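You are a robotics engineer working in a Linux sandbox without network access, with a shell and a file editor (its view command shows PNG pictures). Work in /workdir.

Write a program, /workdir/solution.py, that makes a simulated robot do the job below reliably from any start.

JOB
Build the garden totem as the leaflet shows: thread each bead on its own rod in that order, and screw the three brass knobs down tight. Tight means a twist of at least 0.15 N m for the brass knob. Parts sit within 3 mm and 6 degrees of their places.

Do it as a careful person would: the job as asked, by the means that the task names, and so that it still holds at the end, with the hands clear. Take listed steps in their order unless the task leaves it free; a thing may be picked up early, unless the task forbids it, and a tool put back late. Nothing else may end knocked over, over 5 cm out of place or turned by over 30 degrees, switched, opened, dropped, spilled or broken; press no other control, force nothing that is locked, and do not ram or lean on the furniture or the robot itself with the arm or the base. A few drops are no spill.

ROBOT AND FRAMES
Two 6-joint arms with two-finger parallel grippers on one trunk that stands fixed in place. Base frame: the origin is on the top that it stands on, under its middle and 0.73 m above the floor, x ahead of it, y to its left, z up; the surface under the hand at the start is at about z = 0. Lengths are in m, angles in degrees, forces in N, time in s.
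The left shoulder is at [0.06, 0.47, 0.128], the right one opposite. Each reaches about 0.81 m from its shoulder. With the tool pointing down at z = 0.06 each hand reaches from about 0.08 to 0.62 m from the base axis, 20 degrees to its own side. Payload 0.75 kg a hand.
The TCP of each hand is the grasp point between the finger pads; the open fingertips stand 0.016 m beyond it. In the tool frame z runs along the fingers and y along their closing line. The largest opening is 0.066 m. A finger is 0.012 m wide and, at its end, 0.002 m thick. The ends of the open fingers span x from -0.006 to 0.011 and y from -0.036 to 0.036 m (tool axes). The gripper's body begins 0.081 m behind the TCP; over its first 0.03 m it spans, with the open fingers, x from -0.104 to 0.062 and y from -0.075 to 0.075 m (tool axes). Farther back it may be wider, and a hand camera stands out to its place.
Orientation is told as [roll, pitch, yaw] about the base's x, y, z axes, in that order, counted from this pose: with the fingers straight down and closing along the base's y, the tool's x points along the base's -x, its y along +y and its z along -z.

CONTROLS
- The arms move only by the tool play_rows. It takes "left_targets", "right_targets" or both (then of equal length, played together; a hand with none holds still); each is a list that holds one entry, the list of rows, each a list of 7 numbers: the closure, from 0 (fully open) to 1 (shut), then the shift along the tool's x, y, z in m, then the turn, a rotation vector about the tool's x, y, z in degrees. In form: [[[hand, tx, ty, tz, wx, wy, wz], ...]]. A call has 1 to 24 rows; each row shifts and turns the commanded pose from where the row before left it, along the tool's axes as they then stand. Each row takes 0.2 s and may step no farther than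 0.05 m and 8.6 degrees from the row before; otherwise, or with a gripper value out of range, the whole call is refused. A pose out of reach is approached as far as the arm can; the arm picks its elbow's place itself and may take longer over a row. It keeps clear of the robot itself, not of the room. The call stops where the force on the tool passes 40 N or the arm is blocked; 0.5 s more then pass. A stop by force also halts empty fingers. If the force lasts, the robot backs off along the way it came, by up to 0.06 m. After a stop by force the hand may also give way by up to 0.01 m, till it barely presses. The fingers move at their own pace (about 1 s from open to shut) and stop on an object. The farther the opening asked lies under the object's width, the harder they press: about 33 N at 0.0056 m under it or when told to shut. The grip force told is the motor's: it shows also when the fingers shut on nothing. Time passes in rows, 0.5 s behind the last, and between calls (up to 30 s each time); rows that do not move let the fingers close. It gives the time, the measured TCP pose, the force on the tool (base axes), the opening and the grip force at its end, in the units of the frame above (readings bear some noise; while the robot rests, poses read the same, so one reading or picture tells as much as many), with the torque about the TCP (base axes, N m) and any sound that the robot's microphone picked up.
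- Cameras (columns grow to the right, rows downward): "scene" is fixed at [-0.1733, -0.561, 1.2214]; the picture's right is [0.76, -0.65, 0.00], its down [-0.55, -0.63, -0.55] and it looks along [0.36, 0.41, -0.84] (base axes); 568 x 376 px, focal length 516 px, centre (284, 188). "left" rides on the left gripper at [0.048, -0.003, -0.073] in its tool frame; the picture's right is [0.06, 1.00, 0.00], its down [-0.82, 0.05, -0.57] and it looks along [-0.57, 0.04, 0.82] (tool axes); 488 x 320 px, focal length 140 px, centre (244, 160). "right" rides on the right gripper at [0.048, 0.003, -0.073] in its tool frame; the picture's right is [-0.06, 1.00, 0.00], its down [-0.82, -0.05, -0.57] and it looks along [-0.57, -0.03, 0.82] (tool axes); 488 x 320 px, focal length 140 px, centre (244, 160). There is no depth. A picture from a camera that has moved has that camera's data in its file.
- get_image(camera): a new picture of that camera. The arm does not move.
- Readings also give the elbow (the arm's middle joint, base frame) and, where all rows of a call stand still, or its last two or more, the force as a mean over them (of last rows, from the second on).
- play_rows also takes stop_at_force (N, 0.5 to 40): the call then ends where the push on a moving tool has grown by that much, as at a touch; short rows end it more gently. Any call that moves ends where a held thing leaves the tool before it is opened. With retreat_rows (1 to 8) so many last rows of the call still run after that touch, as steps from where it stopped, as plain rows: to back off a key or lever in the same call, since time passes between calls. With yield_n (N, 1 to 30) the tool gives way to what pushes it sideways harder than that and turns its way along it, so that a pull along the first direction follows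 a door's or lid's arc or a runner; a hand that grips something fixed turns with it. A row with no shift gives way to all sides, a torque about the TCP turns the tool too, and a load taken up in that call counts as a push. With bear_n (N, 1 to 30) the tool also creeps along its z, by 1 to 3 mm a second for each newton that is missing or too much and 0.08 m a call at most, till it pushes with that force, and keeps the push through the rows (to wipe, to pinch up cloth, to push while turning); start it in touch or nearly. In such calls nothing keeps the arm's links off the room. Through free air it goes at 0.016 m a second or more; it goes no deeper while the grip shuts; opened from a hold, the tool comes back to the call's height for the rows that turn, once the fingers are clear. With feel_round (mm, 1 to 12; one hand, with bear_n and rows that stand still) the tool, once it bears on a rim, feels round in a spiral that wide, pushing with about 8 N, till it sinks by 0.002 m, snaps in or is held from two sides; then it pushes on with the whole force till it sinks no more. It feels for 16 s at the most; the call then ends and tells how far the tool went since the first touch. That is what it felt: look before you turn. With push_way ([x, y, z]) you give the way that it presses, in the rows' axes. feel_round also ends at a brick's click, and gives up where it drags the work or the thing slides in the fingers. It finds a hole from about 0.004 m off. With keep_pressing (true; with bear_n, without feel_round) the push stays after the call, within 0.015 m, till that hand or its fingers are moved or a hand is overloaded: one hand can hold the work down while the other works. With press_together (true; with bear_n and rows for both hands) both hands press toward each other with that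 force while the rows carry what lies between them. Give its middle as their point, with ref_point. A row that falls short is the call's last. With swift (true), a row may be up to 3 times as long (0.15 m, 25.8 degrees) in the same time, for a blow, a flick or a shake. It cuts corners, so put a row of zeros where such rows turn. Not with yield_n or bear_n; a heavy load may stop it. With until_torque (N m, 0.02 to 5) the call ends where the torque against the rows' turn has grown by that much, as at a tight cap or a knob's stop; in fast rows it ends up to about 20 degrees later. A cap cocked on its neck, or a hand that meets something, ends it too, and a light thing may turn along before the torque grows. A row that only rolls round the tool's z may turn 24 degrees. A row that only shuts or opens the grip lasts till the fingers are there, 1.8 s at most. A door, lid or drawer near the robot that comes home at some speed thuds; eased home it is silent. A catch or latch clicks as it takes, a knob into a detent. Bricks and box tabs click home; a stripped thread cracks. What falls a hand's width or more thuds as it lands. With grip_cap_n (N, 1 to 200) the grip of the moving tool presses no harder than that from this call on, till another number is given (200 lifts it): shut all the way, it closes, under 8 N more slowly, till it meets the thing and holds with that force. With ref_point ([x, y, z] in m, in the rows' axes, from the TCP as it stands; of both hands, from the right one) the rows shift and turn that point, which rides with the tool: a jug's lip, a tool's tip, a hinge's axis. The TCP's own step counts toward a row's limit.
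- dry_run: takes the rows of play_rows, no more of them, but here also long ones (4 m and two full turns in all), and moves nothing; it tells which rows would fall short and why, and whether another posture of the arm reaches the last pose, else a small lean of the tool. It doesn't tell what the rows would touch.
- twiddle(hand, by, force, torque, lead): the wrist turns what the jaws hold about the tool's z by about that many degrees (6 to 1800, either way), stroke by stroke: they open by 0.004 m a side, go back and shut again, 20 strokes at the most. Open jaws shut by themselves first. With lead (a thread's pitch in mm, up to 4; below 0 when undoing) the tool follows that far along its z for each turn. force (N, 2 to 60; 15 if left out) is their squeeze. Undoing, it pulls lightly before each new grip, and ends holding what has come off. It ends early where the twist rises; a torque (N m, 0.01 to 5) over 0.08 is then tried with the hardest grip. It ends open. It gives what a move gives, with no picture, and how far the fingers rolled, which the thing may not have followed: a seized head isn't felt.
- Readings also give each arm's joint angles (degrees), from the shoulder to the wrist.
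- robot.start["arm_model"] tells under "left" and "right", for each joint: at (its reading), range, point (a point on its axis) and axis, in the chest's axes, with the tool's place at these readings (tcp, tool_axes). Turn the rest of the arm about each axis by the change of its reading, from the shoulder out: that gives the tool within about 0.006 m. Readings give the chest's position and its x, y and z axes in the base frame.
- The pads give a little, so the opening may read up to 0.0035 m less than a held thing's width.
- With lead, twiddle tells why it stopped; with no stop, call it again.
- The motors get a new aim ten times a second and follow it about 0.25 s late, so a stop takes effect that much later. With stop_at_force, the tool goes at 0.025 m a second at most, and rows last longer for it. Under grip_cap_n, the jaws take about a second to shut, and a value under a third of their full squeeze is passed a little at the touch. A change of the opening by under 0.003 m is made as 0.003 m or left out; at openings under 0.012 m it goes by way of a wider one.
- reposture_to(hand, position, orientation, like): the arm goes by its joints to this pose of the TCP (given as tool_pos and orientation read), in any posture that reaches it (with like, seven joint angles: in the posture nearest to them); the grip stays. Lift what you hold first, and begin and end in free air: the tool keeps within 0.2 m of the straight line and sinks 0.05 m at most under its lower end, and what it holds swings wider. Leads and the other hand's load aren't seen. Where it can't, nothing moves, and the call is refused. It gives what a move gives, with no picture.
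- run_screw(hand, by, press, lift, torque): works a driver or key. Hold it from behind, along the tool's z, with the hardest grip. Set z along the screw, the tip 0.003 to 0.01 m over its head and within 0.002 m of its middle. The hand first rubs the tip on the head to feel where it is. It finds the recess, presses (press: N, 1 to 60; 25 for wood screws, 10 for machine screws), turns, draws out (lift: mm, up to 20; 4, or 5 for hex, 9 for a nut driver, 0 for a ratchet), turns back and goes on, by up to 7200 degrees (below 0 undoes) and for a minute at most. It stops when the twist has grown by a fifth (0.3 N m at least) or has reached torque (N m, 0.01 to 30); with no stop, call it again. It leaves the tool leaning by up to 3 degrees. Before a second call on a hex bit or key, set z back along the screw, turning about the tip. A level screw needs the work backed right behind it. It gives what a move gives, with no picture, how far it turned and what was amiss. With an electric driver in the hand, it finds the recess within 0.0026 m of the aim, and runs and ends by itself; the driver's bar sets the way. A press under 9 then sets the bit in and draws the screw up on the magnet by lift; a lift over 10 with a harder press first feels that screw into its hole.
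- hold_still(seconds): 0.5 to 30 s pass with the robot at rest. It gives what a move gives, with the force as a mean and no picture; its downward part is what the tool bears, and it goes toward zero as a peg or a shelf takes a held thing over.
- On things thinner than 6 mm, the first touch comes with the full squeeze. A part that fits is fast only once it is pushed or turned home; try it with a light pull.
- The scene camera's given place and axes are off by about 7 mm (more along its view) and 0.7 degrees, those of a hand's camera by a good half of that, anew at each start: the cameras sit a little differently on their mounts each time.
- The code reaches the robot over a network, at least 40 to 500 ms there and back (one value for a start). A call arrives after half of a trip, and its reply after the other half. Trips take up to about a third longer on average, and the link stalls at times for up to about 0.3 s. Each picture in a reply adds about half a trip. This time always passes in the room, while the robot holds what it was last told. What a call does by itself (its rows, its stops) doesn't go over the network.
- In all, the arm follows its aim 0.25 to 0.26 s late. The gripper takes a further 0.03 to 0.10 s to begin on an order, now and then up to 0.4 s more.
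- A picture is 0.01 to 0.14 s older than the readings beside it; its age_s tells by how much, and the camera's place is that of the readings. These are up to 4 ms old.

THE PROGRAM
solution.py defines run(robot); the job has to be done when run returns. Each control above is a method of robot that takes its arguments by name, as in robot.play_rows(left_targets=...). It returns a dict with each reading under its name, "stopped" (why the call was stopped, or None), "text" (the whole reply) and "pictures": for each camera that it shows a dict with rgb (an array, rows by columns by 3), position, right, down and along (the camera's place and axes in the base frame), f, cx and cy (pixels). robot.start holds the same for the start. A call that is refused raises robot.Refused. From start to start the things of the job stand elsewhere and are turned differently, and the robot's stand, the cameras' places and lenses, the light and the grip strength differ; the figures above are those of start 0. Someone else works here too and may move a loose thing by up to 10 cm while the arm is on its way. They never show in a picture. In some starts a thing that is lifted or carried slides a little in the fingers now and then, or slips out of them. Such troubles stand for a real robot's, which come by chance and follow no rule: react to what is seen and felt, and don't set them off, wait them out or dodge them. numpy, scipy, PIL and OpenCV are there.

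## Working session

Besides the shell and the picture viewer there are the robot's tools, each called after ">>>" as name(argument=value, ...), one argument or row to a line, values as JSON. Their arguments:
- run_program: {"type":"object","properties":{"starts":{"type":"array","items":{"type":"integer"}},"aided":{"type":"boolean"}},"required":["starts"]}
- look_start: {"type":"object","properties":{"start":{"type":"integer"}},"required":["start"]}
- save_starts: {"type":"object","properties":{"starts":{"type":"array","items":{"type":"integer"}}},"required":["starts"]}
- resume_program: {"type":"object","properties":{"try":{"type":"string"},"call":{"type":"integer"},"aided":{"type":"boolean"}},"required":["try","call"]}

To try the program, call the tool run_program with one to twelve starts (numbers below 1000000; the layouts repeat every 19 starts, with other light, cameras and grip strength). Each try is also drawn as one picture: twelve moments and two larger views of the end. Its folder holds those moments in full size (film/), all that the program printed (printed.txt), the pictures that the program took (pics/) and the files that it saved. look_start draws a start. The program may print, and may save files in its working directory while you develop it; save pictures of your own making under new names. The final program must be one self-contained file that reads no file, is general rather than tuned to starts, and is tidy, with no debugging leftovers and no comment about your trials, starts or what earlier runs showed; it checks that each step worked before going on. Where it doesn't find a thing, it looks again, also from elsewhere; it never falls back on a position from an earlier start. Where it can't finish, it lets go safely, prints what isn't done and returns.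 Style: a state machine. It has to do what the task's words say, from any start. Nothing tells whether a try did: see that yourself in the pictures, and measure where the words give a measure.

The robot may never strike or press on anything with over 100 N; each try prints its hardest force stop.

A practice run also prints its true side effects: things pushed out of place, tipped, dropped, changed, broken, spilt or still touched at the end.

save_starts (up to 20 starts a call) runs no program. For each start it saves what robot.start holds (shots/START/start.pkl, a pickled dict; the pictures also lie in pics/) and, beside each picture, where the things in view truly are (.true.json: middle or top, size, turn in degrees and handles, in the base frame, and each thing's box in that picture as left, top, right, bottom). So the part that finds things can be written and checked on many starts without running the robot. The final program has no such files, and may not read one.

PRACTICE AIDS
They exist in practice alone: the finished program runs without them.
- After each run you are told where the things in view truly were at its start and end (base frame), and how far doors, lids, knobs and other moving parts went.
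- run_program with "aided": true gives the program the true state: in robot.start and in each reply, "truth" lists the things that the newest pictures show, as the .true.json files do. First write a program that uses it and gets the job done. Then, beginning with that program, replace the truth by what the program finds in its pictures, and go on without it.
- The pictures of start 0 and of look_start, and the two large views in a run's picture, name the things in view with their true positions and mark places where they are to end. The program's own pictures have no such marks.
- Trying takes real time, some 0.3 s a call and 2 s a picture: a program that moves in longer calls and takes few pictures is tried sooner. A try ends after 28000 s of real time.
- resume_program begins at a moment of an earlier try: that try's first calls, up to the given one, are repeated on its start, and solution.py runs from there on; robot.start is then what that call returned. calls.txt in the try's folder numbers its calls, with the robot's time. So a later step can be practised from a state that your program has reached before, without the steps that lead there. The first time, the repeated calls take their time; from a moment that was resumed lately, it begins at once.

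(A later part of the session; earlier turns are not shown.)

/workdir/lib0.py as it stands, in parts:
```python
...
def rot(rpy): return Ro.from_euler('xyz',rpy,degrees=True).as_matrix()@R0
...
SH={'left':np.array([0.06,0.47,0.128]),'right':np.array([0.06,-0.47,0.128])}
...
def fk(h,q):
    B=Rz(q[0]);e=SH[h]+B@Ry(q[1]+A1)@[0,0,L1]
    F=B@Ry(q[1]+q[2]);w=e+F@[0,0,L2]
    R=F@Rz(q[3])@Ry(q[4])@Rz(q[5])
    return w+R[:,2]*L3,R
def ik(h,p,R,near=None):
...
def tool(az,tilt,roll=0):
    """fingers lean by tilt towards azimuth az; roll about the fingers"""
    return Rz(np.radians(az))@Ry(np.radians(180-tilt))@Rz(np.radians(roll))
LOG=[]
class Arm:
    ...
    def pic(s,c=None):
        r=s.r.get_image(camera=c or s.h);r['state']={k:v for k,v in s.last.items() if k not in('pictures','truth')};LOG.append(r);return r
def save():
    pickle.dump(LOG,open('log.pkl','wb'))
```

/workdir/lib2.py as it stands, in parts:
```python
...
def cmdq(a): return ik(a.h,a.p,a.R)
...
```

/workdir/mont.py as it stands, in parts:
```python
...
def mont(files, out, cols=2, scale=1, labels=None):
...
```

```bash
cd /workdir && cat cal2.py cal3.py shape.py mont.py; ls shots/0 shots/0/pics; cat shots/0/pics/*scene.true.json | head -c 2500
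```

```text
from lib0 import *
import json,cv2,sys
from scipy.optimize import least_squares
from mont import mont
L=pickle.load(open('runs/003_start3/log.pkl','rb'))
T=json.load(open('shots/3/pics/000_scene.true.json'))['things']
pts=np.array([[*t['centre'][:2],t['foot_top_z'][1]] for t in T[1:] if t['tilt']==0])
def views(h):
    V=[]
    for r in L:
        if r.get('pictures') and h in r['pictures']:
            c=r['pictures'][h];st=r['state']
            C=np.stack([c['right'],c['down'],c['along']],1)
            R=rot(st[h+'_orientation']);p=np.array(st[h+'_tool_pos'])
            V.append(dict(c=c,C=C,pos=c['position'],q=qread(h,st),R=R,p=p,cmd=st['cmd']))
    M=Ro.from_matrix([v['R'].T@v['C'] for v in V]).mean().as_matrix()
    t=np.mean([v['R'].T@(v['pos']-v['p']) for v in V],0)
    for v in V:
        R=v['C']@M.T;p=v['pos']-R@t
        q=ik(h,p,R);v['q']=q;v['qc']=ik(h,*v['cmd'][1:])
    return V,M,t
def holes(rgb):
    g=np.log(rgb.astype(np.float32)[...,0]+20)
    out=[]
    S=[1.0,1.4,2,2.8,4]
    D=np.array([cv2.GaussianBlur(g,(0,0),s*1.8)-cv2.GaussianBlur(g,(0,0),s*0.8) for s in S])
    return D,S
def model(h,x,v,M,t):
    q=v['q']
    # gravity lever arms
    u=np.sin(q[1]+A1);f=np.sin(q[1]+q[2]);p,R=fk(h,q);w=np.hypot(*R[:2,2])*np.sign(R[:2,2]@[np.cos(q[0]),np.sin(q[0])])
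    dq=x[:6].copy()
    if len(x)>12:
        dq[1]+=x[12]*u+x[13]*f;dq[2]+=x[14]*f;dq[4]+=x[15]*w
    if len(x)>16:
        dq+=x[16:22]*np.tanh((v['qc']-q)/0.003)
    p,R=fk(h,q+dq)
    return p+R@(t+x[6:9]),R@M@Ro.from_rotvec(x[9:12]).as_matrix()
def proj(pos,C,X):
    d=(X-pos)@C
    return np.stack([244+140*d[...,0]/d[...,2],160+140*d[...,1]/d[...,2]],-1),d[...,2]
res={}
for h in ['right','left']:
    V,M,t=views(h)
    for v in V: v['D'],S=holes(v['c']['rgb'])
    x=np.zeros(12)
    for rad,n in [(16,12),(8,12),(5,12),(3,12),(3,16),(3,22)]:
        x=np.r_[x,np.zeros(n-len(x))]
        obs=[]
        for i,v in enumerate(V):
            pos,C=model(h,x,v,M,t);uv,z=proj(pos,C,pts)
            v['obs']=[]
            for k in range(len(pts)):
                u,w=uv[k];dist=np.linalg.norm(pts[k]-pos)
                if z[k]<0.05 or dist>0.45 or (pos[2]-pts[k,2])/dist<0.55 or not(20<u<468 and 18<w<150) : continue
                j=np.argmin(abs(np.log(np.array(S)/(0.0045*140/z[k]*0.7))))
                D=v['D'][j];u0,w0=int(round(u)),int(round(w))
                P=D[w0-rad:w0+rad+1,u0-rad:u0+rad+1]
                a,b=np.unravel_index(P.argmax(),P.shape)
                if min(a,b)==0 or max(a,b)==2*rad or P.max()<0.12: continue
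                du=0.5*(P[a,b-1]-P[a,b+1])/(P[a,b-1]-2*P[a,b]+P[a,b+1]);dv=0.5*(P[a-1,b]-P[a+1,b])/(P[a-1,b]-2*P[a,b]+P[a+1,b])
                v['obs'].append((k,u0-rad+b+du+0.5,w0-rad+a+dv+0.5))
            v['obs']=np.array(v['obs']).reshape(-1,3)
        def f(x):
            r=[]
            for v in V:
                o=v['obs'];pos,C=model(h,x,v,M,t)
                r.append((proj(pos,C,pts[o[:,0].astype(int)])[0]-o[:,1:]).ravel())
            return np.r_[np.concatenate(r),x/np.r_[[0.05]*6,[0.01]*3,[0.02]*3,[0.05]*10][:len(x)]*0.5]
        s=least_squares(f,x,loss='soft_l1',f_scale=0.7);x=s.x
        r=s.fun[:-len(x)]
        print(h,rad,n,len(r)//2,'med',np.median(abs(r)).round(2),'rms',r.std().round(2),'dq',np.degrees(x[:6]).round(2),'cam',(x[6:9]*1000).round(1),np.degrees(x[9:]).round(2))
    for v in V:
        pos,C=model(h,x,v,M,t)
        R=C@Ro.from_rotvec(x[9:12]).as_matrix().T@M.T;p=pos-R@(t+x[6:9]);p0,Rr=fk(h,v['q'])
        print('  ',np.degrees(v['q']).round(0),((p-p0)*1000).round(1),Ro.from_matrix(R@Rr.T).as_rotvec(degrees=True).round(1))
    res[h]=(x,V,M,t)
pickle.dump(res,open('cal3.pkl','wb'))
from lib0 import *
import cv2
from mont import mont
res=pickle.load(open('cal3.pkl','rb'))
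def model(h,x,v,M,t):
    q=v['q']
    u=np.sin(q[1]+A1);f=np.sin(q[1]+q[2]);p,R=fk(h,q);w=np.hypot(*R[:2,2])*np.sign(R[:2,2]@[np.cos(q[0]),np.sin(q[0])])
    dq=x[:6].copy()
    dq[1]+=x[12]*u+x[13]*f;dq[2]+=x[14]*f;dq[4]+=x[15]*w
    dq+=x[16:22]*np.tanh((v['qc']-q)/0.003)
    p,R=fk(h,q+dq)
    return p+R@(t+x[6:9]),R@M@Ro.from_rotvec(x[9:12]).as_matrix()
def proj(pos,C,X):
    d=(X-pos)@C
    return np.stack([244+140*d[...,0]/d[...,2],160+140*d[...,1]/d[...,2]],-1),d[...,2]
def ortho(rgb,pos,C,o,ex,ey,w,h,res):
    U,W=np.meshgrid((np.arange(w)+0.5-w/2)*res,(np.arange(h)+0.5-h/2)*res)
    X=np.array(o)+U[...,None]*ex+W[...,None]*ey
    uv,z=proj(pos,C,X);uv[z<0.01]=-10
    return cv2.remap(rgb,(uv[...,0]-0.5).astype(np.float32),(uv[...,1]-0.5).astype(np.float32),cv2.INTER_CUBIC)
if __name__=='__main__':
    ims=[];lab=[]
    for h in res:
        x,V,M,t=res[h]
        for i,v in enumerate(V):
            pos,C=model(h,x,v,M,t)
            uv,z=proj(pos,C,np.array([0.31,0.015,0.19]))
            if abs(pos[0]-0.31)>0.05 and 0<uv[0]<488 and 0<uv[1]<170 and z>0:
                im=ortho(v['c']['rgb'],pos,C,[0.31,0.015,0.1],np.array([0,-1,0]),np.array([0,0,-1]),600,480,0.0005)
                for zz in [0.012,0.04,0.191]: cv2.line(im,(0,int(240-(zz-0.1)*2000)),(600,int(240-(zz-0.1)*2000)),(255,0,255))
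                for yy in [-0.075,0,0.075]: cv2.line(im,(int(300+yy*2000),0),(int(300+yy*2000),50),(255,0,255))
                ims.append(im);lab.append(f'{h}{i} {pos.round(2)}')
    print(lab)
    mont(ims[:6],'v/a.png',3,1,lab)
from cal3 import *
L=pickle.load(open('runs/007_start3/log.pkl','rb'))
CAL={'right':np.r_[np.radians([-0.0,-0.27,0.12,-0.59,0.33,-3.19])],'left':np.radians([0.65,-0.93,0.82,-2.87,-1.26,-1.02])}
CAM={'right':np.r_[-0.0062,0.0012,0.0048,np.radians([0.12,0.22,-0.36])],'left':np.r_[-0.0044,-0.0023,0.0046,np.radians([-0.14,0.05,-0.12])]}
def campose(h,r):
    c=r['pictures'][h];x,V,M,t=res[h]
    C=np.stack([c['right'],c['down'],c['along']],1);R=C@M.T;p=c['position']-R@t
    p,R=fk(h,ik(h,p,R)+CAL[h])
    return p+R@(t+CAM[h][:3]),R@M@Ro.from_rotvec(CAM[h][3:]).as_matrix(),p,R
if __name__=='__main__':
  ims=[]
  for r in L:
    if 'left' in r.get('pictures',{}):
        st=r['state'];p,R=fk('right',ik('right',np.array(st['right_tool_pos']),rot(st['right_orientation']))+CAL['right'])
        pos,C,_,_=campose('left',r)
        d=R.T@(pos-p);print(d)
        ax=0 if abs(d[1])>abs(d[0]) else 1
        im=ortho(r['pictures']['left']['rgb'],pos,C,p-R[:,2]*0.07,R[:,ax],R[:,2],480,480,0.0005)
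        im=(255*(im/255.)**0.55).astype(np.uint8)
        for k in range(0,480,40):
            cv2.line(im,(k,0),(k,480),(255,0,255) if k==240 else (200,200,0));cv2.line(im,(0,k+20),(480,k+20),(255,0,255) if k==360 else (200,200,0))
        ims.append(im)
  mont(ims,'v/a.png',4,1)
import sys, numpy as np
from PIL import Image, ImageDraw
def mont(files, out, cols=2, scale=1, labels=None):
    ims=[Image.open(f).convert('RGB') if isinstance(f,str) else Image.fromarray(f) for f in files]
    ims=[i.resize((int(i.width*scale),int(i.height*scale)),Image.LANCZOS) for i in ims]
    w=max(i.width for i in ims);h=max(i.height for i in ims)
    rows=(len(ims)+cols-1)//cols
    M=Image.new('RGB',(w*cols,h*rows))
    for k,i in enumerate(ims):
        d=ImageDraw.Draw(i)
        l=labels[k] if labels else (files[k] if isinstance(files[k],str) else str(k))
        d.text((2,2),str(l)[-40:],fill=(255,0,255))
        M.paste(i,((k%cols)*w,(k//cols)*h))
    M.save(out)
if __name__=='__main__':
    mont(sys.argv[4:],sys.argv[1],int(sys.argv[2]),float(sys.argv[3]))
shots/0:
pics
start.pkl

shots/0/pics:
000_left.json
000_left.png
000_left.true.json
000_right.json
000_right.png
000_right.true.json
000_scene.json
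000_scene.png
000_scene.true.json
{"time_s": 0.0, "things": [{"name": "totem base", "centre": [0.285, 0.023, 0.101], "size": [0.23, 0.09, 0.179], "yaw": 35.0, "tilt": 0, "foot_top_z": [0.012, 0.191], "box": [241, 148, 295, 245]}, {"name": "disc bead", "centre": [0.35, 0.349, 0.021], "size": [0.052, 0.052, 0.017], "yaw": 90.0, "tilt": 0, "foot_top_z": [0.012, 0.029], "box": [209, 115, 226, 130]}, {"name": "round bead", "centre": [0.237, -0.252, 0.026], "size": [0.035, 0.035, 0.028], "yaw": -128.0, "tilt": 0, "foot_top_z": [0.012, 0.04]}, {"name": "tapered bead", "centre": [0.237, -0.386, 0.012], "size": [0.043, 0.043, 0.023], "yaw": 77.0, "tilt": 0, "foot_top_z": [0.0, 0.023], "box": [353, 320, 371, 339]}, {"name": "disc bead", "centre": [0.469, 0.267, 0.021], "size": [0.052, 0.052, 0.017], "yaw": 86.0, "tilt": 0, "foot_top_z": [0.012, 0.029], "box": [256, 112, 273, 126]}, {"name": "barrel bead", "centre": [0.193, 0.289, 0.018], "size": [0.03, 0.03, 0.026], "yaw": -10.0, "tilt": 28, "foot_top_z": [-0.002, 0.037], "box": [180, 155, 193, 168]}, {"name": "barrel bead", "centre": [0.284, 0.233, 0.025], "size": [0.03, 0.03, 0.026], "yaw": -95.0, "tilt": 0, "foot_top_z": [0.012, 0.038], "box": [217, 149, 228, 162]}, {"name": "disc bead", "centre": [0.478, -0.151, 0.021], "size": [0.052, 0.052, 0.017], "yaw": 4.0, "tilt": 0, "foot_top_z": [0.012, 0.029], "box": [354, 198, 373, 216]}, {"name": "round bead", "centre": [0.295, -0.173, 0.026], "size": [0.035, 0.035, 0.028], "yaw": -4.0, "tilt": 0, "foot_top_z": [0.012, 0.04]}, {"name": "tapered bead", "centre": [0.255, 0.302, 0.024], "size": [0.043, 0.043, 0.023], "yaw": -101.0, "tilt": 0, "foot_top_z": [0.012, 0.035], "box": [193, 140, 208, 154]}, {"name": "disc bead", "centre": [0.496, -0.241, 0.018], "size": [0.052, 0.052, 0.017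], "yaw": -74.0, "tilt": 33, "foot_top_z": [-0.007, 0.043], "box": [383, 218, 401, 234]}, {"name": "round bead", "centre": [0.421, -0.35, 0.026], "size": [0.035, 0.035, 0.028], "yaw": -24.0, "tilt": 0, "foot_top_z": [0.012, 0.04], "box": [397, 263, 411, 277]}, {"name": "round bead", "centre": [0.35, 0.267, 0.026], "size": [0.035, 0.035, 0.028], "yaw": 90.0, "tilt": 0, "foot_top_z": [0.012, 0.04], "box": [228, 131, 240, 143]}, {"name": "disc bead", "centre": [0.442, 0.386, 0.021], "size": [0.052, 0.052, 0.017], "yaw": 93.0, "tilt": 0, "foot_top_z": [0.012, 0.029], "box": [226, 94, 243, 108]}, {"name": "tapered bead", "centre": [0.343, -0.327, 0.024], "size": [0.043, 0.043, 0.023], "yaw": -17.0, "tilt": 0, "foot_top_z": [0.012
```

```bash
cd /workdir && python3 - <<'E'
from mont import mont
mont([f'shots/{i}/pics/000_scene.png' for i in [0,1,2,3,7,11]],'v/a.png',3,1.1)
mont([f'shots/{i}/pics/000_{h}.png' for i in [0,1,7] for h in ['left','right']],'v/b.png',2,1.5)
E
```

```text
(no output)
```

View /workdir/v/a.png

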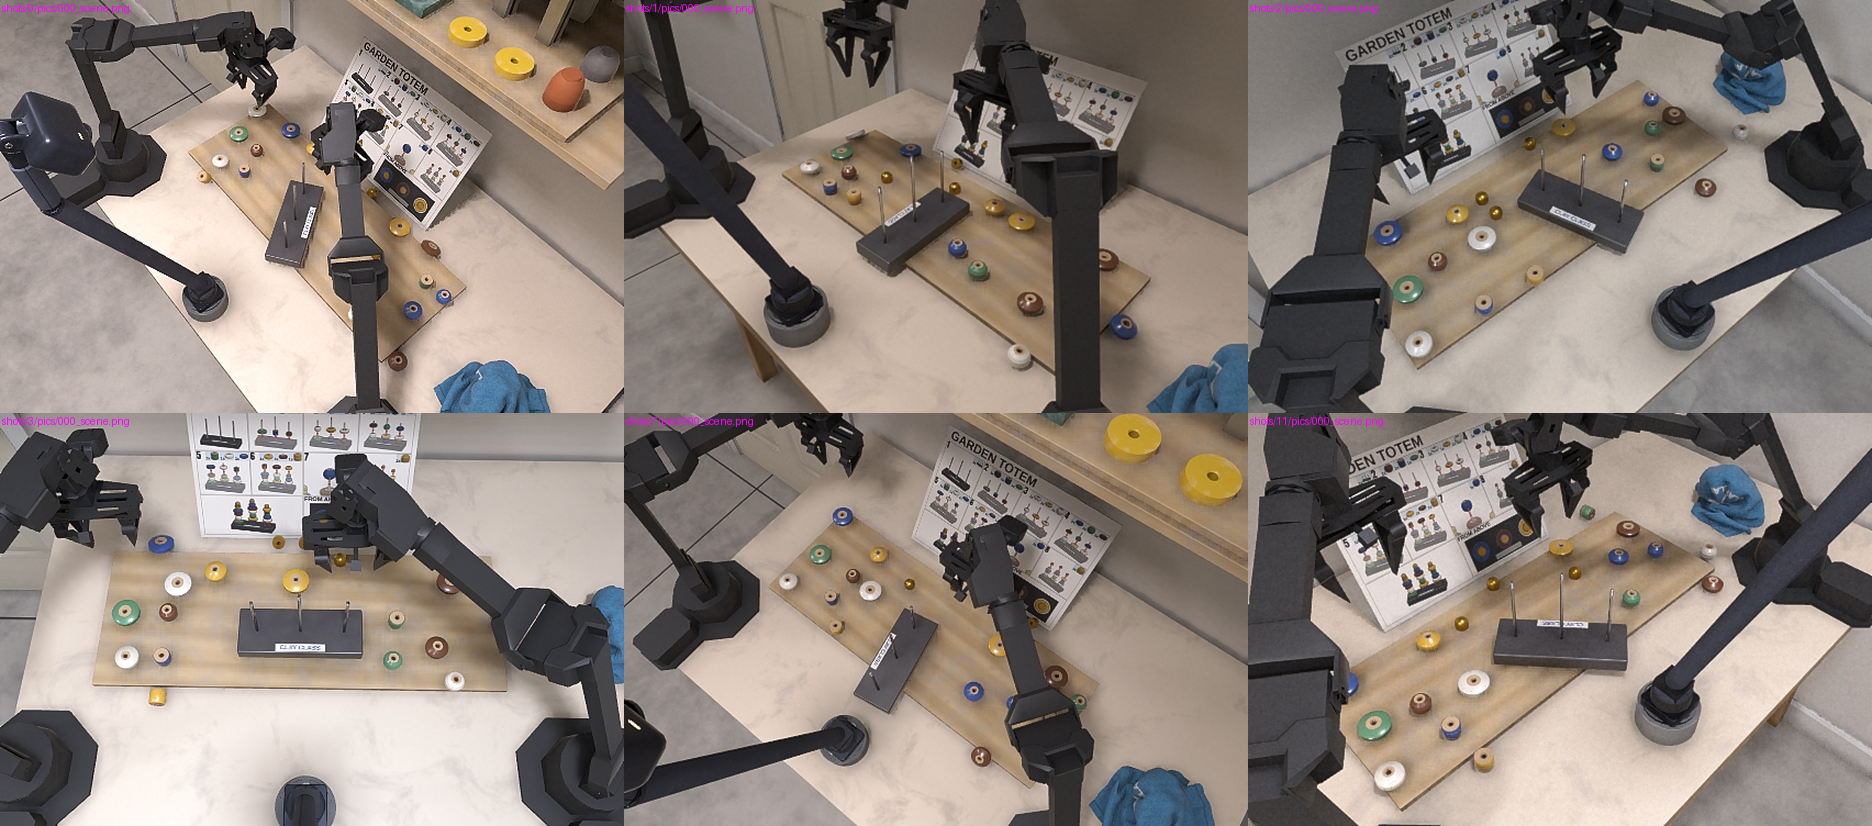

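View /workdir/v/b.png

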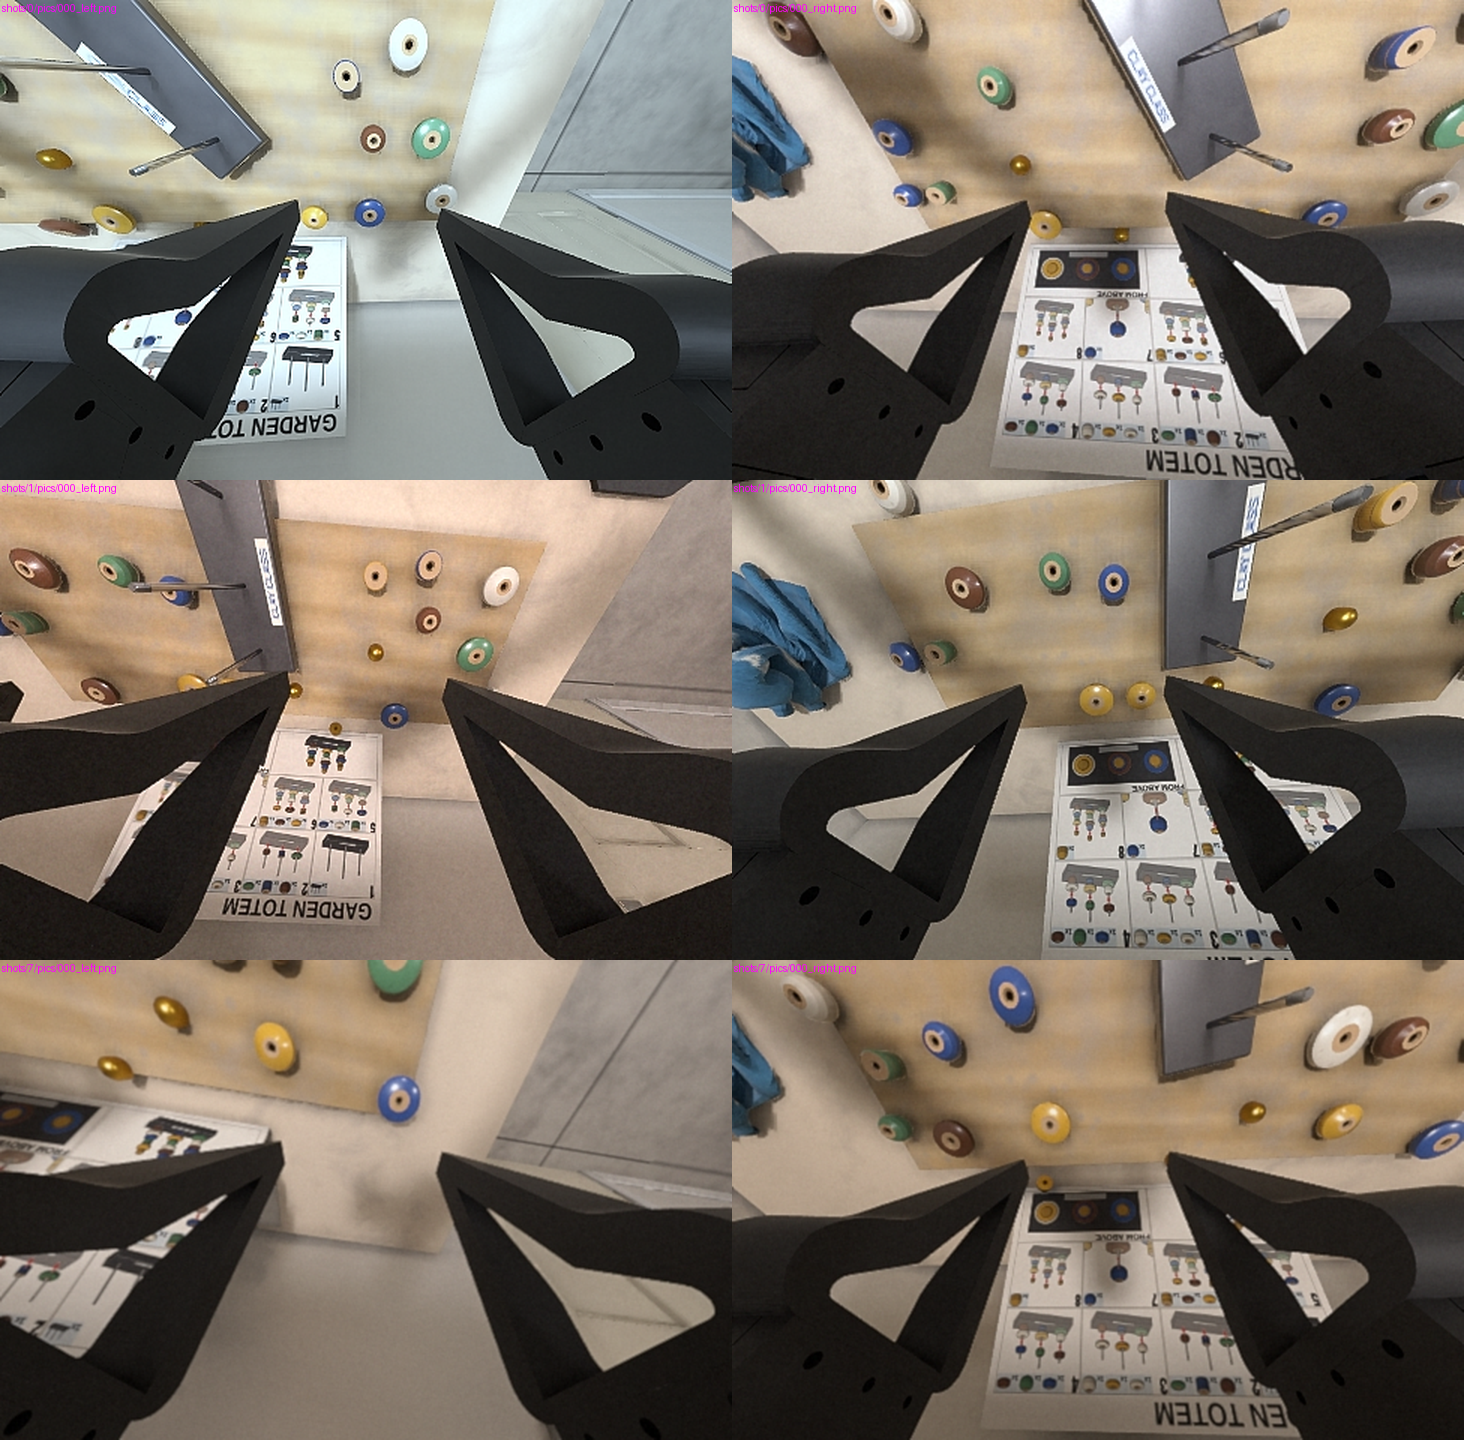

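```bash
cd /workdir && cat shots/1/pics/000_left.json; echo; python3 - <<'E'
import json,numpy as np,pickle
from lib0 import *
for i in range(19):
    T=json.load(open(f'shots/{i}/pics/000_scene.true.json'))['things'];b=T[0]
    s=pickle.load(open(f'shots/{i}/start.pkl','rb'))
    u=np.array([np.cos(np.radians(b['yaw'])),np.sin(np.radians(b['yaw']))])
    rods=np.array(b['centre'][:2])+np.outer([-0.08,0,0.08],u)
    o=''
    for h in ['left','right']:
        c=s['pictures'][h];R=rot(s[h+'_orientation']);p=np.array(s[h+'_tool_pos'])
        o+=f" {h[0]} D{np.linalg.norm(rods-SH[h][:2],axis=1).round(2)} f{c['f']:.0f} {(R.T@(np.array(c['position'])-p)).round(3)} {(R.T@c['along']).round(2)} p{p.round(2)}"
    print(i,b['centre'][:2],b['yaw'],o)
print(s['arm_model']['left'] if 0 else '')
E
```

```text
{"position": [0.257, 0.1774, 0.3597], "right": [-0.059, 0.9982, 0.0065], "down": [0.8191, 0.0447, 0.5718], "along": [0.5706, 0.039, -0.8204], "f": 140.0, "cx": 244.0, "cy": 160.0, "age_s": 0.104}
0 [0.285, 0.023] 35.0  l D[0.52 0.5  0.5 ] f140 [ 0.047 -0.004 -0.073] [-0.57  0.04  0.82] p[0.34 0.24 0.27] r D[0.47 0.54 0.61] f140 [ 0.048  0.002 -0.073] [-0.57 -0.03  0.82] p[ 0.35 -0.05  0.24]
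1 [0.28, 0.02] -177.0  l D[0.54 0.5  0.48] f140 [ 0.049 -0.002 -0.073] [-0.57  0.03  0.82] p[0.31 0.18 0.29] r D[0.58 0.54 0.51] f140 [ 0.047  0.004 -0.073] [-0.57 -0.03  0.82] p[ 0.34 -0.08  0.24]
2 [0.276, -0.006] -156.0  l D[0.53 0.52 0.53] f140 [ 0.049 -0.003 -0.074] [-0.57  0.03  0.82] p[0.36 0.27 0.24] r D[0.57 0.51 0.45] f140 [ 0.049  0.004 -0.073] [-0.57 -0.04  0.82] p[ 0.35 -0.05  0.23]
3 [0.31, 0.015] -90.0  l D[0.45 0.52 0.59] f140 [ 0.047 -0.002 -0.073] [-0.57  0.03  0.82] p[0.39 0.32 0.24] r D[0.62 0.55 0.48] f140 [ 0.047  0.002 -0.073] [-0.57 -0.03  0.82] p[ 0.35 -0.07  0.23]
4 [0.275, -0.01] 35.0  l D[0.55 0.53 0.52] f140 [ 0.045 -0.004 -0.069] [-0.57  0.03  0.82] p[0.36 0.21 0.24] r D[0.44 0.51 0.58] f140 [ 0.049  0.002 -0.073] [-0.58 -0.03  0.82] p[ 0.28 -0.06  0.27]
5 [0.269, 0.019] 175.0  l D[0.54 0.5  0.46] f140 [ 0.05  -0.004 -0.072] [-0.57  0.03  0.82] p[0.29 0.2  0.27] r D[0.56 0.53 0.51] f140 [ 0.049  0.003 -0.073] [-0.57 -0.04  0.82] p[ 0.29 -0.02  0.24]
6 [0.254, 0.02] 110.0  l D[0.57 0.49 0.41] f140 [ 0.047 -0.004 -0.073] [-0.57  0.03  0.82] p[0.29 0.3  0.35] r D[0.47 0.53 0.59] f140 [ 0.049  0.002 -0.073] [-0.57 -0.04  0.82] p[ 0.29 -0.01  0.23]
7 [0.204, 0.024] -170.0  l D[0.49 0.47 0.46] f140 [ 0.047 -0.004 -0.074] [-0.57  0.04  0.82] p[0.42 0.35 0.24] r D[0.55 0.51 0.48] f140 [ 0.048  0.002 -0.073] [-0.57 -0.03  0.82] p[ 0.35 -0.07  0.23]
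8 [0.31, 0.065] -90.0  l D[0.41 0.48 0.55] f140 [ 0.047 -0.002 -0.074] [-0.57  0.03  0.82] p[0.32 0.27 0.29] r D[0.66 0.59 0.52] f140 [ 0.047  0.002 -0.073] [-0.57 -0.03  0.82] p[ 0.35 -0.04  0.24]
9 [0.31, 0.015] -90.0  l D[0.45 0.52 0.59] f140 [ 0.046 -0.003 -0.073] [-0.57  0.03  0.82] p[0.36 0.22 0.24] r D[0.62 0.55 0.48] f140 [ 0.048  0.002 -0.073] [-0.57 -0.03  0.82] p[ 0.34 -0.1   0.23]
10 [0.31, 0.015] -90.0  l D[0.45 0.52 0.59] f140 [ 0.047 -0.003 -0.073] [-0.57  0.03  0.82] p[0.29 0.21 0.31] r D[0.62 0.55 0.48] f140 [ 0.048  0.001 -0.073] [-0.57 -0.03  0.82] p[ 0.35 -0.07  0.23]
11 [0.217, 0.024] 42.0  l D[0.51 0.47 0.45] f140 [ 0.049 -0.002 -0.073] [-0.57  0.03  0.82] p[0.29 0.3  0.3 ] r D[0.45 0.52 0.59] f140 [ 0.048  0.004 -0.073] [-0.57 -0.03  0.82] p[ 0.29 -0.03  0.24]
12 [0.31, 0.065] -90.0  l D[0.41 0.48 0.55] f140 [ 0.049 -0.003 -0.073] [-0.57  0.04  0.82] p[0.3  0.3  0.32] r D[0.66 0.59 0.52] f140 [ 0.047  0.004 -0.073] [-0.57 -0.03  0.82] p[ 0.29 -0.02  0.23]
13 [0.26, -0.023] 29.0  l D[0.55 0.53 0.53] f140 [ 0.049 -0.004 -0.073] [-0.57  0.04  0.82] p[0.28 0.22 0.3 ] r D[0.43 0.49 0.56] f140 [ 0.049  0.003 -0.073] [-0.57 -0.03  0.82] p[ 0.35 -0.06  0.23]
14 [0.31, 0.065] -90.0  l D[0.41 0.48 0.55] f140 [ 0.047 -0.002 -0.073] [-0.57  0.03  0.82] p[0.27 0.23 0.32] r D[0.66 0.59 0.52] f140 [ 0.047  0.003 -0.073] [-0.57 -0.03  0.82] p[ 0.35 -0.05  0.23]
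15 [0.256, -0.04] 146.0  l D[0.61 0.55 0.48] f140 [ 0.049 -0.003 -0.073] [-0.57  0.04  0.82] p[0.4  0.28 0.24] r D[0.47 0.47 0.49] f140 [ 0.048  0.004 -0.073] [-0.57 -0.03  0.82] p[ 0.33 -0.13  0.24]
16 [0.31, 0.015] -90.0  l D[0.45 0.52 0.59] f140 [ 0.048 -0.004 -0.074] [-0.57  0.03  0.82] p[0.36 0.3  0.24] r D[0.62 0.55 0.48] f140 [ 0.049  0.003 -0.073] [-0.57 -0.03  0.82] p[ 0.29 -0.03  0.23]
17 [0.282, 0.09] -167.0  l D[0.47 0.44 0.42] f140 [ 0.047 -0.004 -0.073] [-0.57  0.04  0.82] p[0.31 0.32 0.31] r D[0.65 0.6  0.56] f140 [ 0.048  0.002 -0.073] [-0.57 -0.03  0.82] p[ 0.4  -0.47  0.21]
18 [0.27, 0.015] 105.0  l D[0.58 0.5  0.42] f140 [ 0.049 -0.002 -0.073] [-0.57  0.03  0.82] p[0.29 0.21 0.31] r D[0.47 0.53 0.59] f140 [ 0.048  0.004 -0.073] [-0.57 -0.04  0.82] p[ 0.34 -0.1   0.24]
```

```bash
cd /workdir && cat > exp4.py <<'E'
VIEWS=[((0.22,0.30,0.23),0,0,0),((0.39,0.30,0.23),0,0,0),((0.40,0.12,0.26),0,8,0),((0.26,0.10,0.26),0,0,0),
((0.17,0.14,0.26),30,35,0),((0.28,0.22,0.23),70,35,0),((0.38,0.18,0.25),105,25,0),((0.40,0.04,0.26),50,20,0),((0.42,0.06,0.25),70,15,-30),
((0.32,0.30,0.16),60,10,0),((0.30,0.30,0.15),-10,35,0),((0.22,0.33,0.14),-50,10,0)]
def qgo(a,q,hold=1):
    q0=cmdq(a)
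    n=1
    while True:
        P=[fk(a.h,q0+(q-q0)*i/n) for i in range(n+1)]
        if all(np.linalg.norm(P[i][0]-P[i+1][0])<0.045 and Ro.from_matrix(P[i][1].T@P[i+1][1]).magnitude()<0.14 for i in range(n)): break
        n+=1
    a.run(P[1:]+[P[-1]]*hold)
def run(robot):
    L=Arm(robot,'left');A=Arm(robot,'right')
    LOG.append(robot.start)
    for a,s in((L,1),(A,-1)):
        qgo(a,ik(a.h,a.p*[1,1,0]+[0,0,0.27],a.R))
        qgo(a,ik(a.h,[0.26,0.45*s,0.26],tool(0,0)))
    A.pic('scene')
    for a,s in((L,1),(A,-1)):
        for p,az,t,roll in VIEWS:
            q=ik(a.h,np.array(p)*[1,s,1],tool(-s*az,t,-s*roll))
            if q is None: print('no',p);continue
            qgo(a,q);a.pic()
        qgo(a,ik(a.h,[0.26,0.45*s,0.26],tool(0,0)))
    save()
E
sed -i 's/^        print(s.h,.cmd./        if VERB: print(s.h,'"'"'cmd'"'"'/' lib0.py; sed -i 's/^LOG=\[\]/LOG=[];VERB=True/' lib0.py
(cat lib0.py; echo; echo VERB=False; cat lib1.py lib2.py exp4.py) > solution.py
python3 - <<'E'
exec(open('/workdir/solution.py').read())
for p,az,t,roll in VIEWS:
    q=ik('right',np.array(p)*[1,-1,1],tool(az,t,roll));print(p,None if q is None else np.degrees(q).round(0))
E
```

```text
(0.22, 0.3, 0.23) [ 47. -24. 113.  -0.  91.  47.]
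(0.39, 0.3, 0.23) [27.  2. 87. -0. 91. 27.]
(0.4, 0.12, 0.26) [ 48.  25.  49.  -6. 101.  47.]
(0.26, 0.1, 0.26) [ 62.  13.  67.  -0. 100.  62.]
(0.17, 0.14, 0.26) [ 88. -16. 108. -31.  71.  64.]
(0.28, 0.22, 0.23) [ 38. -24. 120.  22.  55. -40.]
(0.38, 0.18, 0.25) [ 31.   8.  79.  24.  86. -74.]
(0.4, 0.04, 0.26) [52. 27. 47. -1. 86.  2.]
(0.42, 0.06, 0.25) [ 47.  33.  38.   6.  95. -52.]
(0.32, 0.3, 0.16) [ 30. -13. 118.   5.  67. -32.]
(0.3, 0.3, 0.15) [ 56. -20. 133. -38.  58.  84.]
(0.22, 0.33, 0.14) [ 50. -25. 132. -10.  75. 103.]
```

>>> run_program(
  starts=[19,20,21,22],
  aided=true,
)

```text
start 19: the program crashed; ended at 3 s after 2 calls; force stops 0; side effects: none; picture: runs/008_start19/film.png
truly, at the start (base frame, m): totem base middle [0.285, 0.023, 0.101], turned 35.0 degrees; disc bead middle [0.35, 0.349, 0.021], turned 90.0 degrees; round bead middle [0.237, -0.252, 0.026], turned -128.0 degrees; tapered bead middle [0.237, -0.386, 0.012], turned 77.0 degrees; disc bead middle [0.469, 0.267, 0.021], turned 86.0 degrees; barrel bead middle [0.193, 0.289, 0.018], turned -10.0 degrees; barrel bead middle [0.284, 0.233, 0.025], turned -95.0 degrees; disc bead middle [0.478, -0.151, 0.021], turned 4.0 degrees; round bead middle [0.295, -0.173, 0.026], turned -4.0 degrees; tapered bead middle [0.255, 0.302, 0.024], turned -101.0 degrees; disc bead middle [0.496, -0.241, 0.018], turned -74.0 degrees; round bead middle [0.421, -0.35, 0.026], turned -24.0 degrees; round bead middle [0.35, 0.267, 0.026], turned 90.0 degrees; disc bead middle [0.442, 0.386, 0.021], turned 93.0 degrees; tapered bead middle [0.343, -0.327, 0.024], turned -17.0 degrees; barrel bead middle [0.418, -0.297, 0.025], turned -87.0 degrees
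truly, at the end (base frame, m): totem base middle [0.285, 0.023, 0.101], turned 35.0 degrees; disc bead middle [0.35, 0.349, 0.021], turned 90.0 degrees; round bead middle [0.237, -0.252, 0.026], turned -128.0 degrees; tapered bead middle [0.237, -0.386, 0.012], turned 77.0 degrees; disc bead middle [0.469, 0.267, 0.021], turned 86.0 degrees; barrel bead middle [0.193, 0.289, 0.018], turned -10.0 degrees; barrel bead middle [0.284, 0.233, 0.025], turned -95.0 degrees; disc bead middle [0.478, -0.151, 0.021], turned 4.0 degrees; round bead middle [0.295, -0.173, 0.026], turned -4.0 degrees; tapered bead middle [0.255, 0.302, 0.024], turned -101.0 degrees; disc bead middle [0.496, -0.241, 0.018], turned -74.0 degrees; round bead middle [0.421, -0.35, 0.026], turned -24.0 degrees; round bead middle [0.35, 0.267, 0.026], turned 90.0 degrees; disc bead middle [0.442, 0.386, 0.021], turned 93.0 degrees; tapered bead middle [0.343, -0.327, 0.024], turned -17.0 degrees; barrel bead middle [0.418, -0.297, 0.025], turned -87.0 degrees
Traceback (most recent call last):
  File "solution.py", line 151, in run
    qgo(a,ik(a.h,a.p*[1,1,0]+[0,0,0.27],a.R))
    ~~~^^^^^^^^^^^^^^^^^^^^^^^^^^^^^^^^^^^^^^
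  File "solution.py", line 143, in qgo
    P=[fk(a.h,q0+(q-q0)*i/n) for i in range(n+1)]
                  ~^~~
TypeError: unsupported operand type(s) for -: 'NoneType' and 'NoneType'

start 20: the program ran to its end; ended at 68 s after 55 calls; force stops 0; side effects: none; picture: runs/008_start20/film.png
truly, at the start (base frame, m): totem base middle [0.28, 0.02, 0.1], turned -177.0 degrees; disc bead middle [0.35, 0.349, 0.021], turned 90.0 degrees; round bead middle [0.193, -0.301, 0.014], turned 153.0 degrees; tapered bead middle [0.282, -0.254, 0.024], turned -164.0 degrees; disc bead middle [0.473, 0.241, 0.021], turned 32.0 degrees; barrel bead middle [0.26, 0.185, 0.025], turned 90.0 degrees; barrel bead middle [0.245, 0.25, 0.025], turned 136.0 degrees; disc bead middle [0.442, -0.114, 0.021], turned 94.0 degrees; round bead middle [0.277, -0.144, 0.026], turned 175.0 degrees; tapered bead middle [0.26, 0.349, 0.024], turned 90.0 degrees; disc bead middle [0.461, -0.285, 0.021], turned 54.0 degrees; round bead middle [0.294, -0.079, 0.026], turned 115.0 degrees; round bead middle [0.306, 0.264, 0.026], turned -157.0 degrees; disc bead middle [0.431, 0.402, 0.018], turned 46.0 degrees; tapered bead middle [0.354, -0.385, 0.013], turned -167.0 degrees; barrel bead middle [0.35, -0.319, 0.025], turned 90.0 degrees
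truly, at the end (base frame, m): totem base middle [0.28, 0.02, 0.1], turned -177.0 degrees; disc bead middle [0.35, 0.349, 0.021], turned 90.0 degrees; round bead middle [0.193, -0.301, 0.014], turned 153.0 degrees; tapered bead middle [0.282, -0.254, 0.024], turned -164.0 degrees; disc bead middle [0.473, 0.241, 0.021], turned 32.0 degrees; barrel bead middle [0.26, 0.185, 0.025], turned 90.0 degrees; barrel bead middle [0.245, 0.25, 0.025], turned 136.0 degrees; disc bead middle [0.442, -0.114, 0.021], turned 94.0 degrees; round bead middle [0.277, -0.144, 0.026], turned 175.0 degrees; tapered bead middle [0.26, 0.349, 0.024], turned 90.0 degrees; disc bead middle [0.461, -0.285, 0.021], turned 54.0 degrees; round bead middle [0.294, -0.079, 0.026], turned 115.0 degrees; round bead middle [0.306, 0.264, 0.026], turned -157.0 degrees; disc bead middle [0.431, 0.402, 0.018], turned 46.0 degrees; tapered bead middle [0.354, -0.385, 0.013], turned -167.0 degrees; barrel bead middle [0.35, -0.319, 0.025], turned 90.0 degrees

start 21: the program ran to its end; ended at 78 s after 55 calls; force stops 0; side effects: none; picture: runs/008_start21/film.png
truly, at the start (base frame, m): totem base middle [0.276, -0.006, 0.1], turned -156.0 degrees; disc bead middle [0.338, 0.336, 0.021], turned 112.0 degrees; round bead middle [0.223, -0.418, 0.014], turned 9.0 degrees; tapered bead middle [0.168, -0.246, 0.012], turned -148.0 degrees; disc bead middle [0.465, 0.307, 0.021], turned 108.0 degrees; barrel bead middle [0.218, 0.147, 0.025], turned 54.0 degrees; barrel bead middle [0.227, 0.249, 0.025], turned -69.0 degrees; disc bead middle [0.47, -0.121, 0.021], turned 65.0 degrees; round bead middle [0.345, -0.267, 0.026], turned -125.0 degrees; tapered bead middle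 [0.237, 0.371, 0.024], turned 153.0 degrees; disc bead middle [0.346, -0.336, 0.021], turned -178.0 degrees; round bead middle [0.412, -0.33, 0.026], turned -131.0 degrees; round bead middle [0.35, 0.267, 0.026], turned 90.0 degrees; disc bead middle [0.344, 0.176, 0.021], turned -93.0 degrees; tapered bead middle [0.35, -0.155, 0.024], turned 90.0 degrees; barrel bead middle [0.269, -0.206, 0.025], turned 43.0 degrees
truly, at the end (base frame, m): totem base middle [0.276, -0.006, 0.1], turned -156.0 degrees; disc bead middle [0.338, 0.336, 0.021], turned 112.0 degrees; round bead middle [0.223, -0.418, 0.014], turned 9.0 degrees; tapered bead middle [0.168, -0.246, 0.012], turned -148.0 degrees; disc bead middle [0.465, 0.307, 0.021], turned 108.0 degrees; barrel bead middle [0.218, 0.147, 0.025], turned 54.0 degrees; barrel bead middle [0.227, 0.249, 0.025], turned -69.0 degrees; disc bead middle [0.47, -0.121, 0.021], turned 65.0 degrees; round bead middle [0.345, -0.267, 0.026], turned -125.0 degrees; tapered bead middle [0.237, 0.371, 0.024], turned 153.0 degrees; disc bead middle [0.346, -0.336, 0.021], turned -178.0 degrees; round bead middle [0.412, -0.33, 0.026], turned -131.0 degrees; round bead middle [0.35, 0.267, 0.026], turned 90.0 degrees; disc bead middle [0.344, 0.176, 0.021], turned -93.0 degrees; tapered bead middle [0.35, -0.155, 0.024], turned 90.0 degrees; barrel bead middle [0.269, -0.206, 0.025], turned 43.0 degrees

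start 22: the program ran to its end; ended at 70 s after 55 calls; force stops 0; side effects: none; picture: runs/008_start22/film.png
truly, at the start (base frame, m): totem base middle [0.31, 0.015, 0.101], turned -90.0 degrees; disc bead middle [0.35, 0.349, 0.021], turned 90.0 degrees; round bead middle [0.222, -0.265, 0.026], turned 70.0 degrees; tapered bead middle [0.287, -0.238, 0.024], turned 175.0 degrees; disc bead middle [0.506, 0.302, 0.015], turned -99.0 degrees; barrel bead middle [0.187, 0.27, 0.015], turned 90.0 degrees; barrel bead middle [0.26, 0.267, 0.025], turned 90.0 degrees; disc bead middle [0.423, 0.027, 0.021], turned -132.0 degrees; round bead middle [0.26, -0.155, 0.026], turned 90.0 degrees; tapered bead middle [0.259, 0.333, 0.024], turned 46.0 degrees; disc bead middle [0.426, -0.275, 0.021], turned 57.0 degrees; round bead middle [0.34, -0.361, 0.026], turned 179.0 degrees; round bead middle [0.35, 0.267, 0.026], turned 90.0 degrees; disc bead middle [0.412, 0.256, 0.021], turned 0.0 degrees; tapered bead middle [0.395, -0.382, 0.014], turned 2.0 degrees; barrel bead middle [0.341, -0.165, 0.025], turned -146.0 degrees
truly, at the end (base frame, m): totem base middle [0.31, 0.015, 0.101], turned -90.0 degrees; disc bead middle [0.35, 0.349, 0.021], turned 90.0 degrees; round bead middle [0.222, -0.265, 0.026], turned 70.0 degrees; tapered bead middle [0.287, -0.238, 0.024], turned 175.0 degrees; disc bead middle [0.506, 0.302, 0.015], turned -99.0 degrees; barrel bead middle [0.187, 0.27, 0.015], turned 90.0 degrees; barrel bead middle [0.26, 0.267, 0.025], turned 90.0 degrees; disc bead middle [0.423, 0.027, 0.021], turned -132.0 degrees; round bead middle [0.26, -0.155, 0.026], turned 90.0 degrees; tapered bead middle [0.259,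 0.333, 0.024], turned 46.0 degrees; disc bead middle [0.426, -0.275, 0.021], turned 57.0 degrees; round bead middle [0.34, -0.361, 0.026], turned 179.0 degrees; round bead middle [0.35, 0.267, 0.026], turned 90.0 degrees; disc bead middle [0.412, 0.256, 0.021], turned 0.0 degrees; tapered bead middle [0.395, -0.382, 0.014], turned 2.0 degrees; barrel bead middle [0.341, -0.165, 0.025], turned -146.0 degrees
```

```bash
ls /workdir/runs
```

```text
002_start3
003_start3
004_start3
005_start3
006_start3
007_start3
008_start19
008_start20
008_start21
008_start22
```

```bash
cd /workdir && sed -i 's/qgo(a,ik(a.h,a.p\*\[1,1,0\]+\[0,0,0.27\],a.R))/qgo(a,ik(a.h,(a.p+0.15*(SH[a.h]-a.p))*[1,1,0]+[0,0,0.27],a.R))/' exp4.py && (cat lib0.py; echo; echo VERB=False; cat lib1.py lib2.py exp4.py) > solution.py
```

```text
(no output)
```

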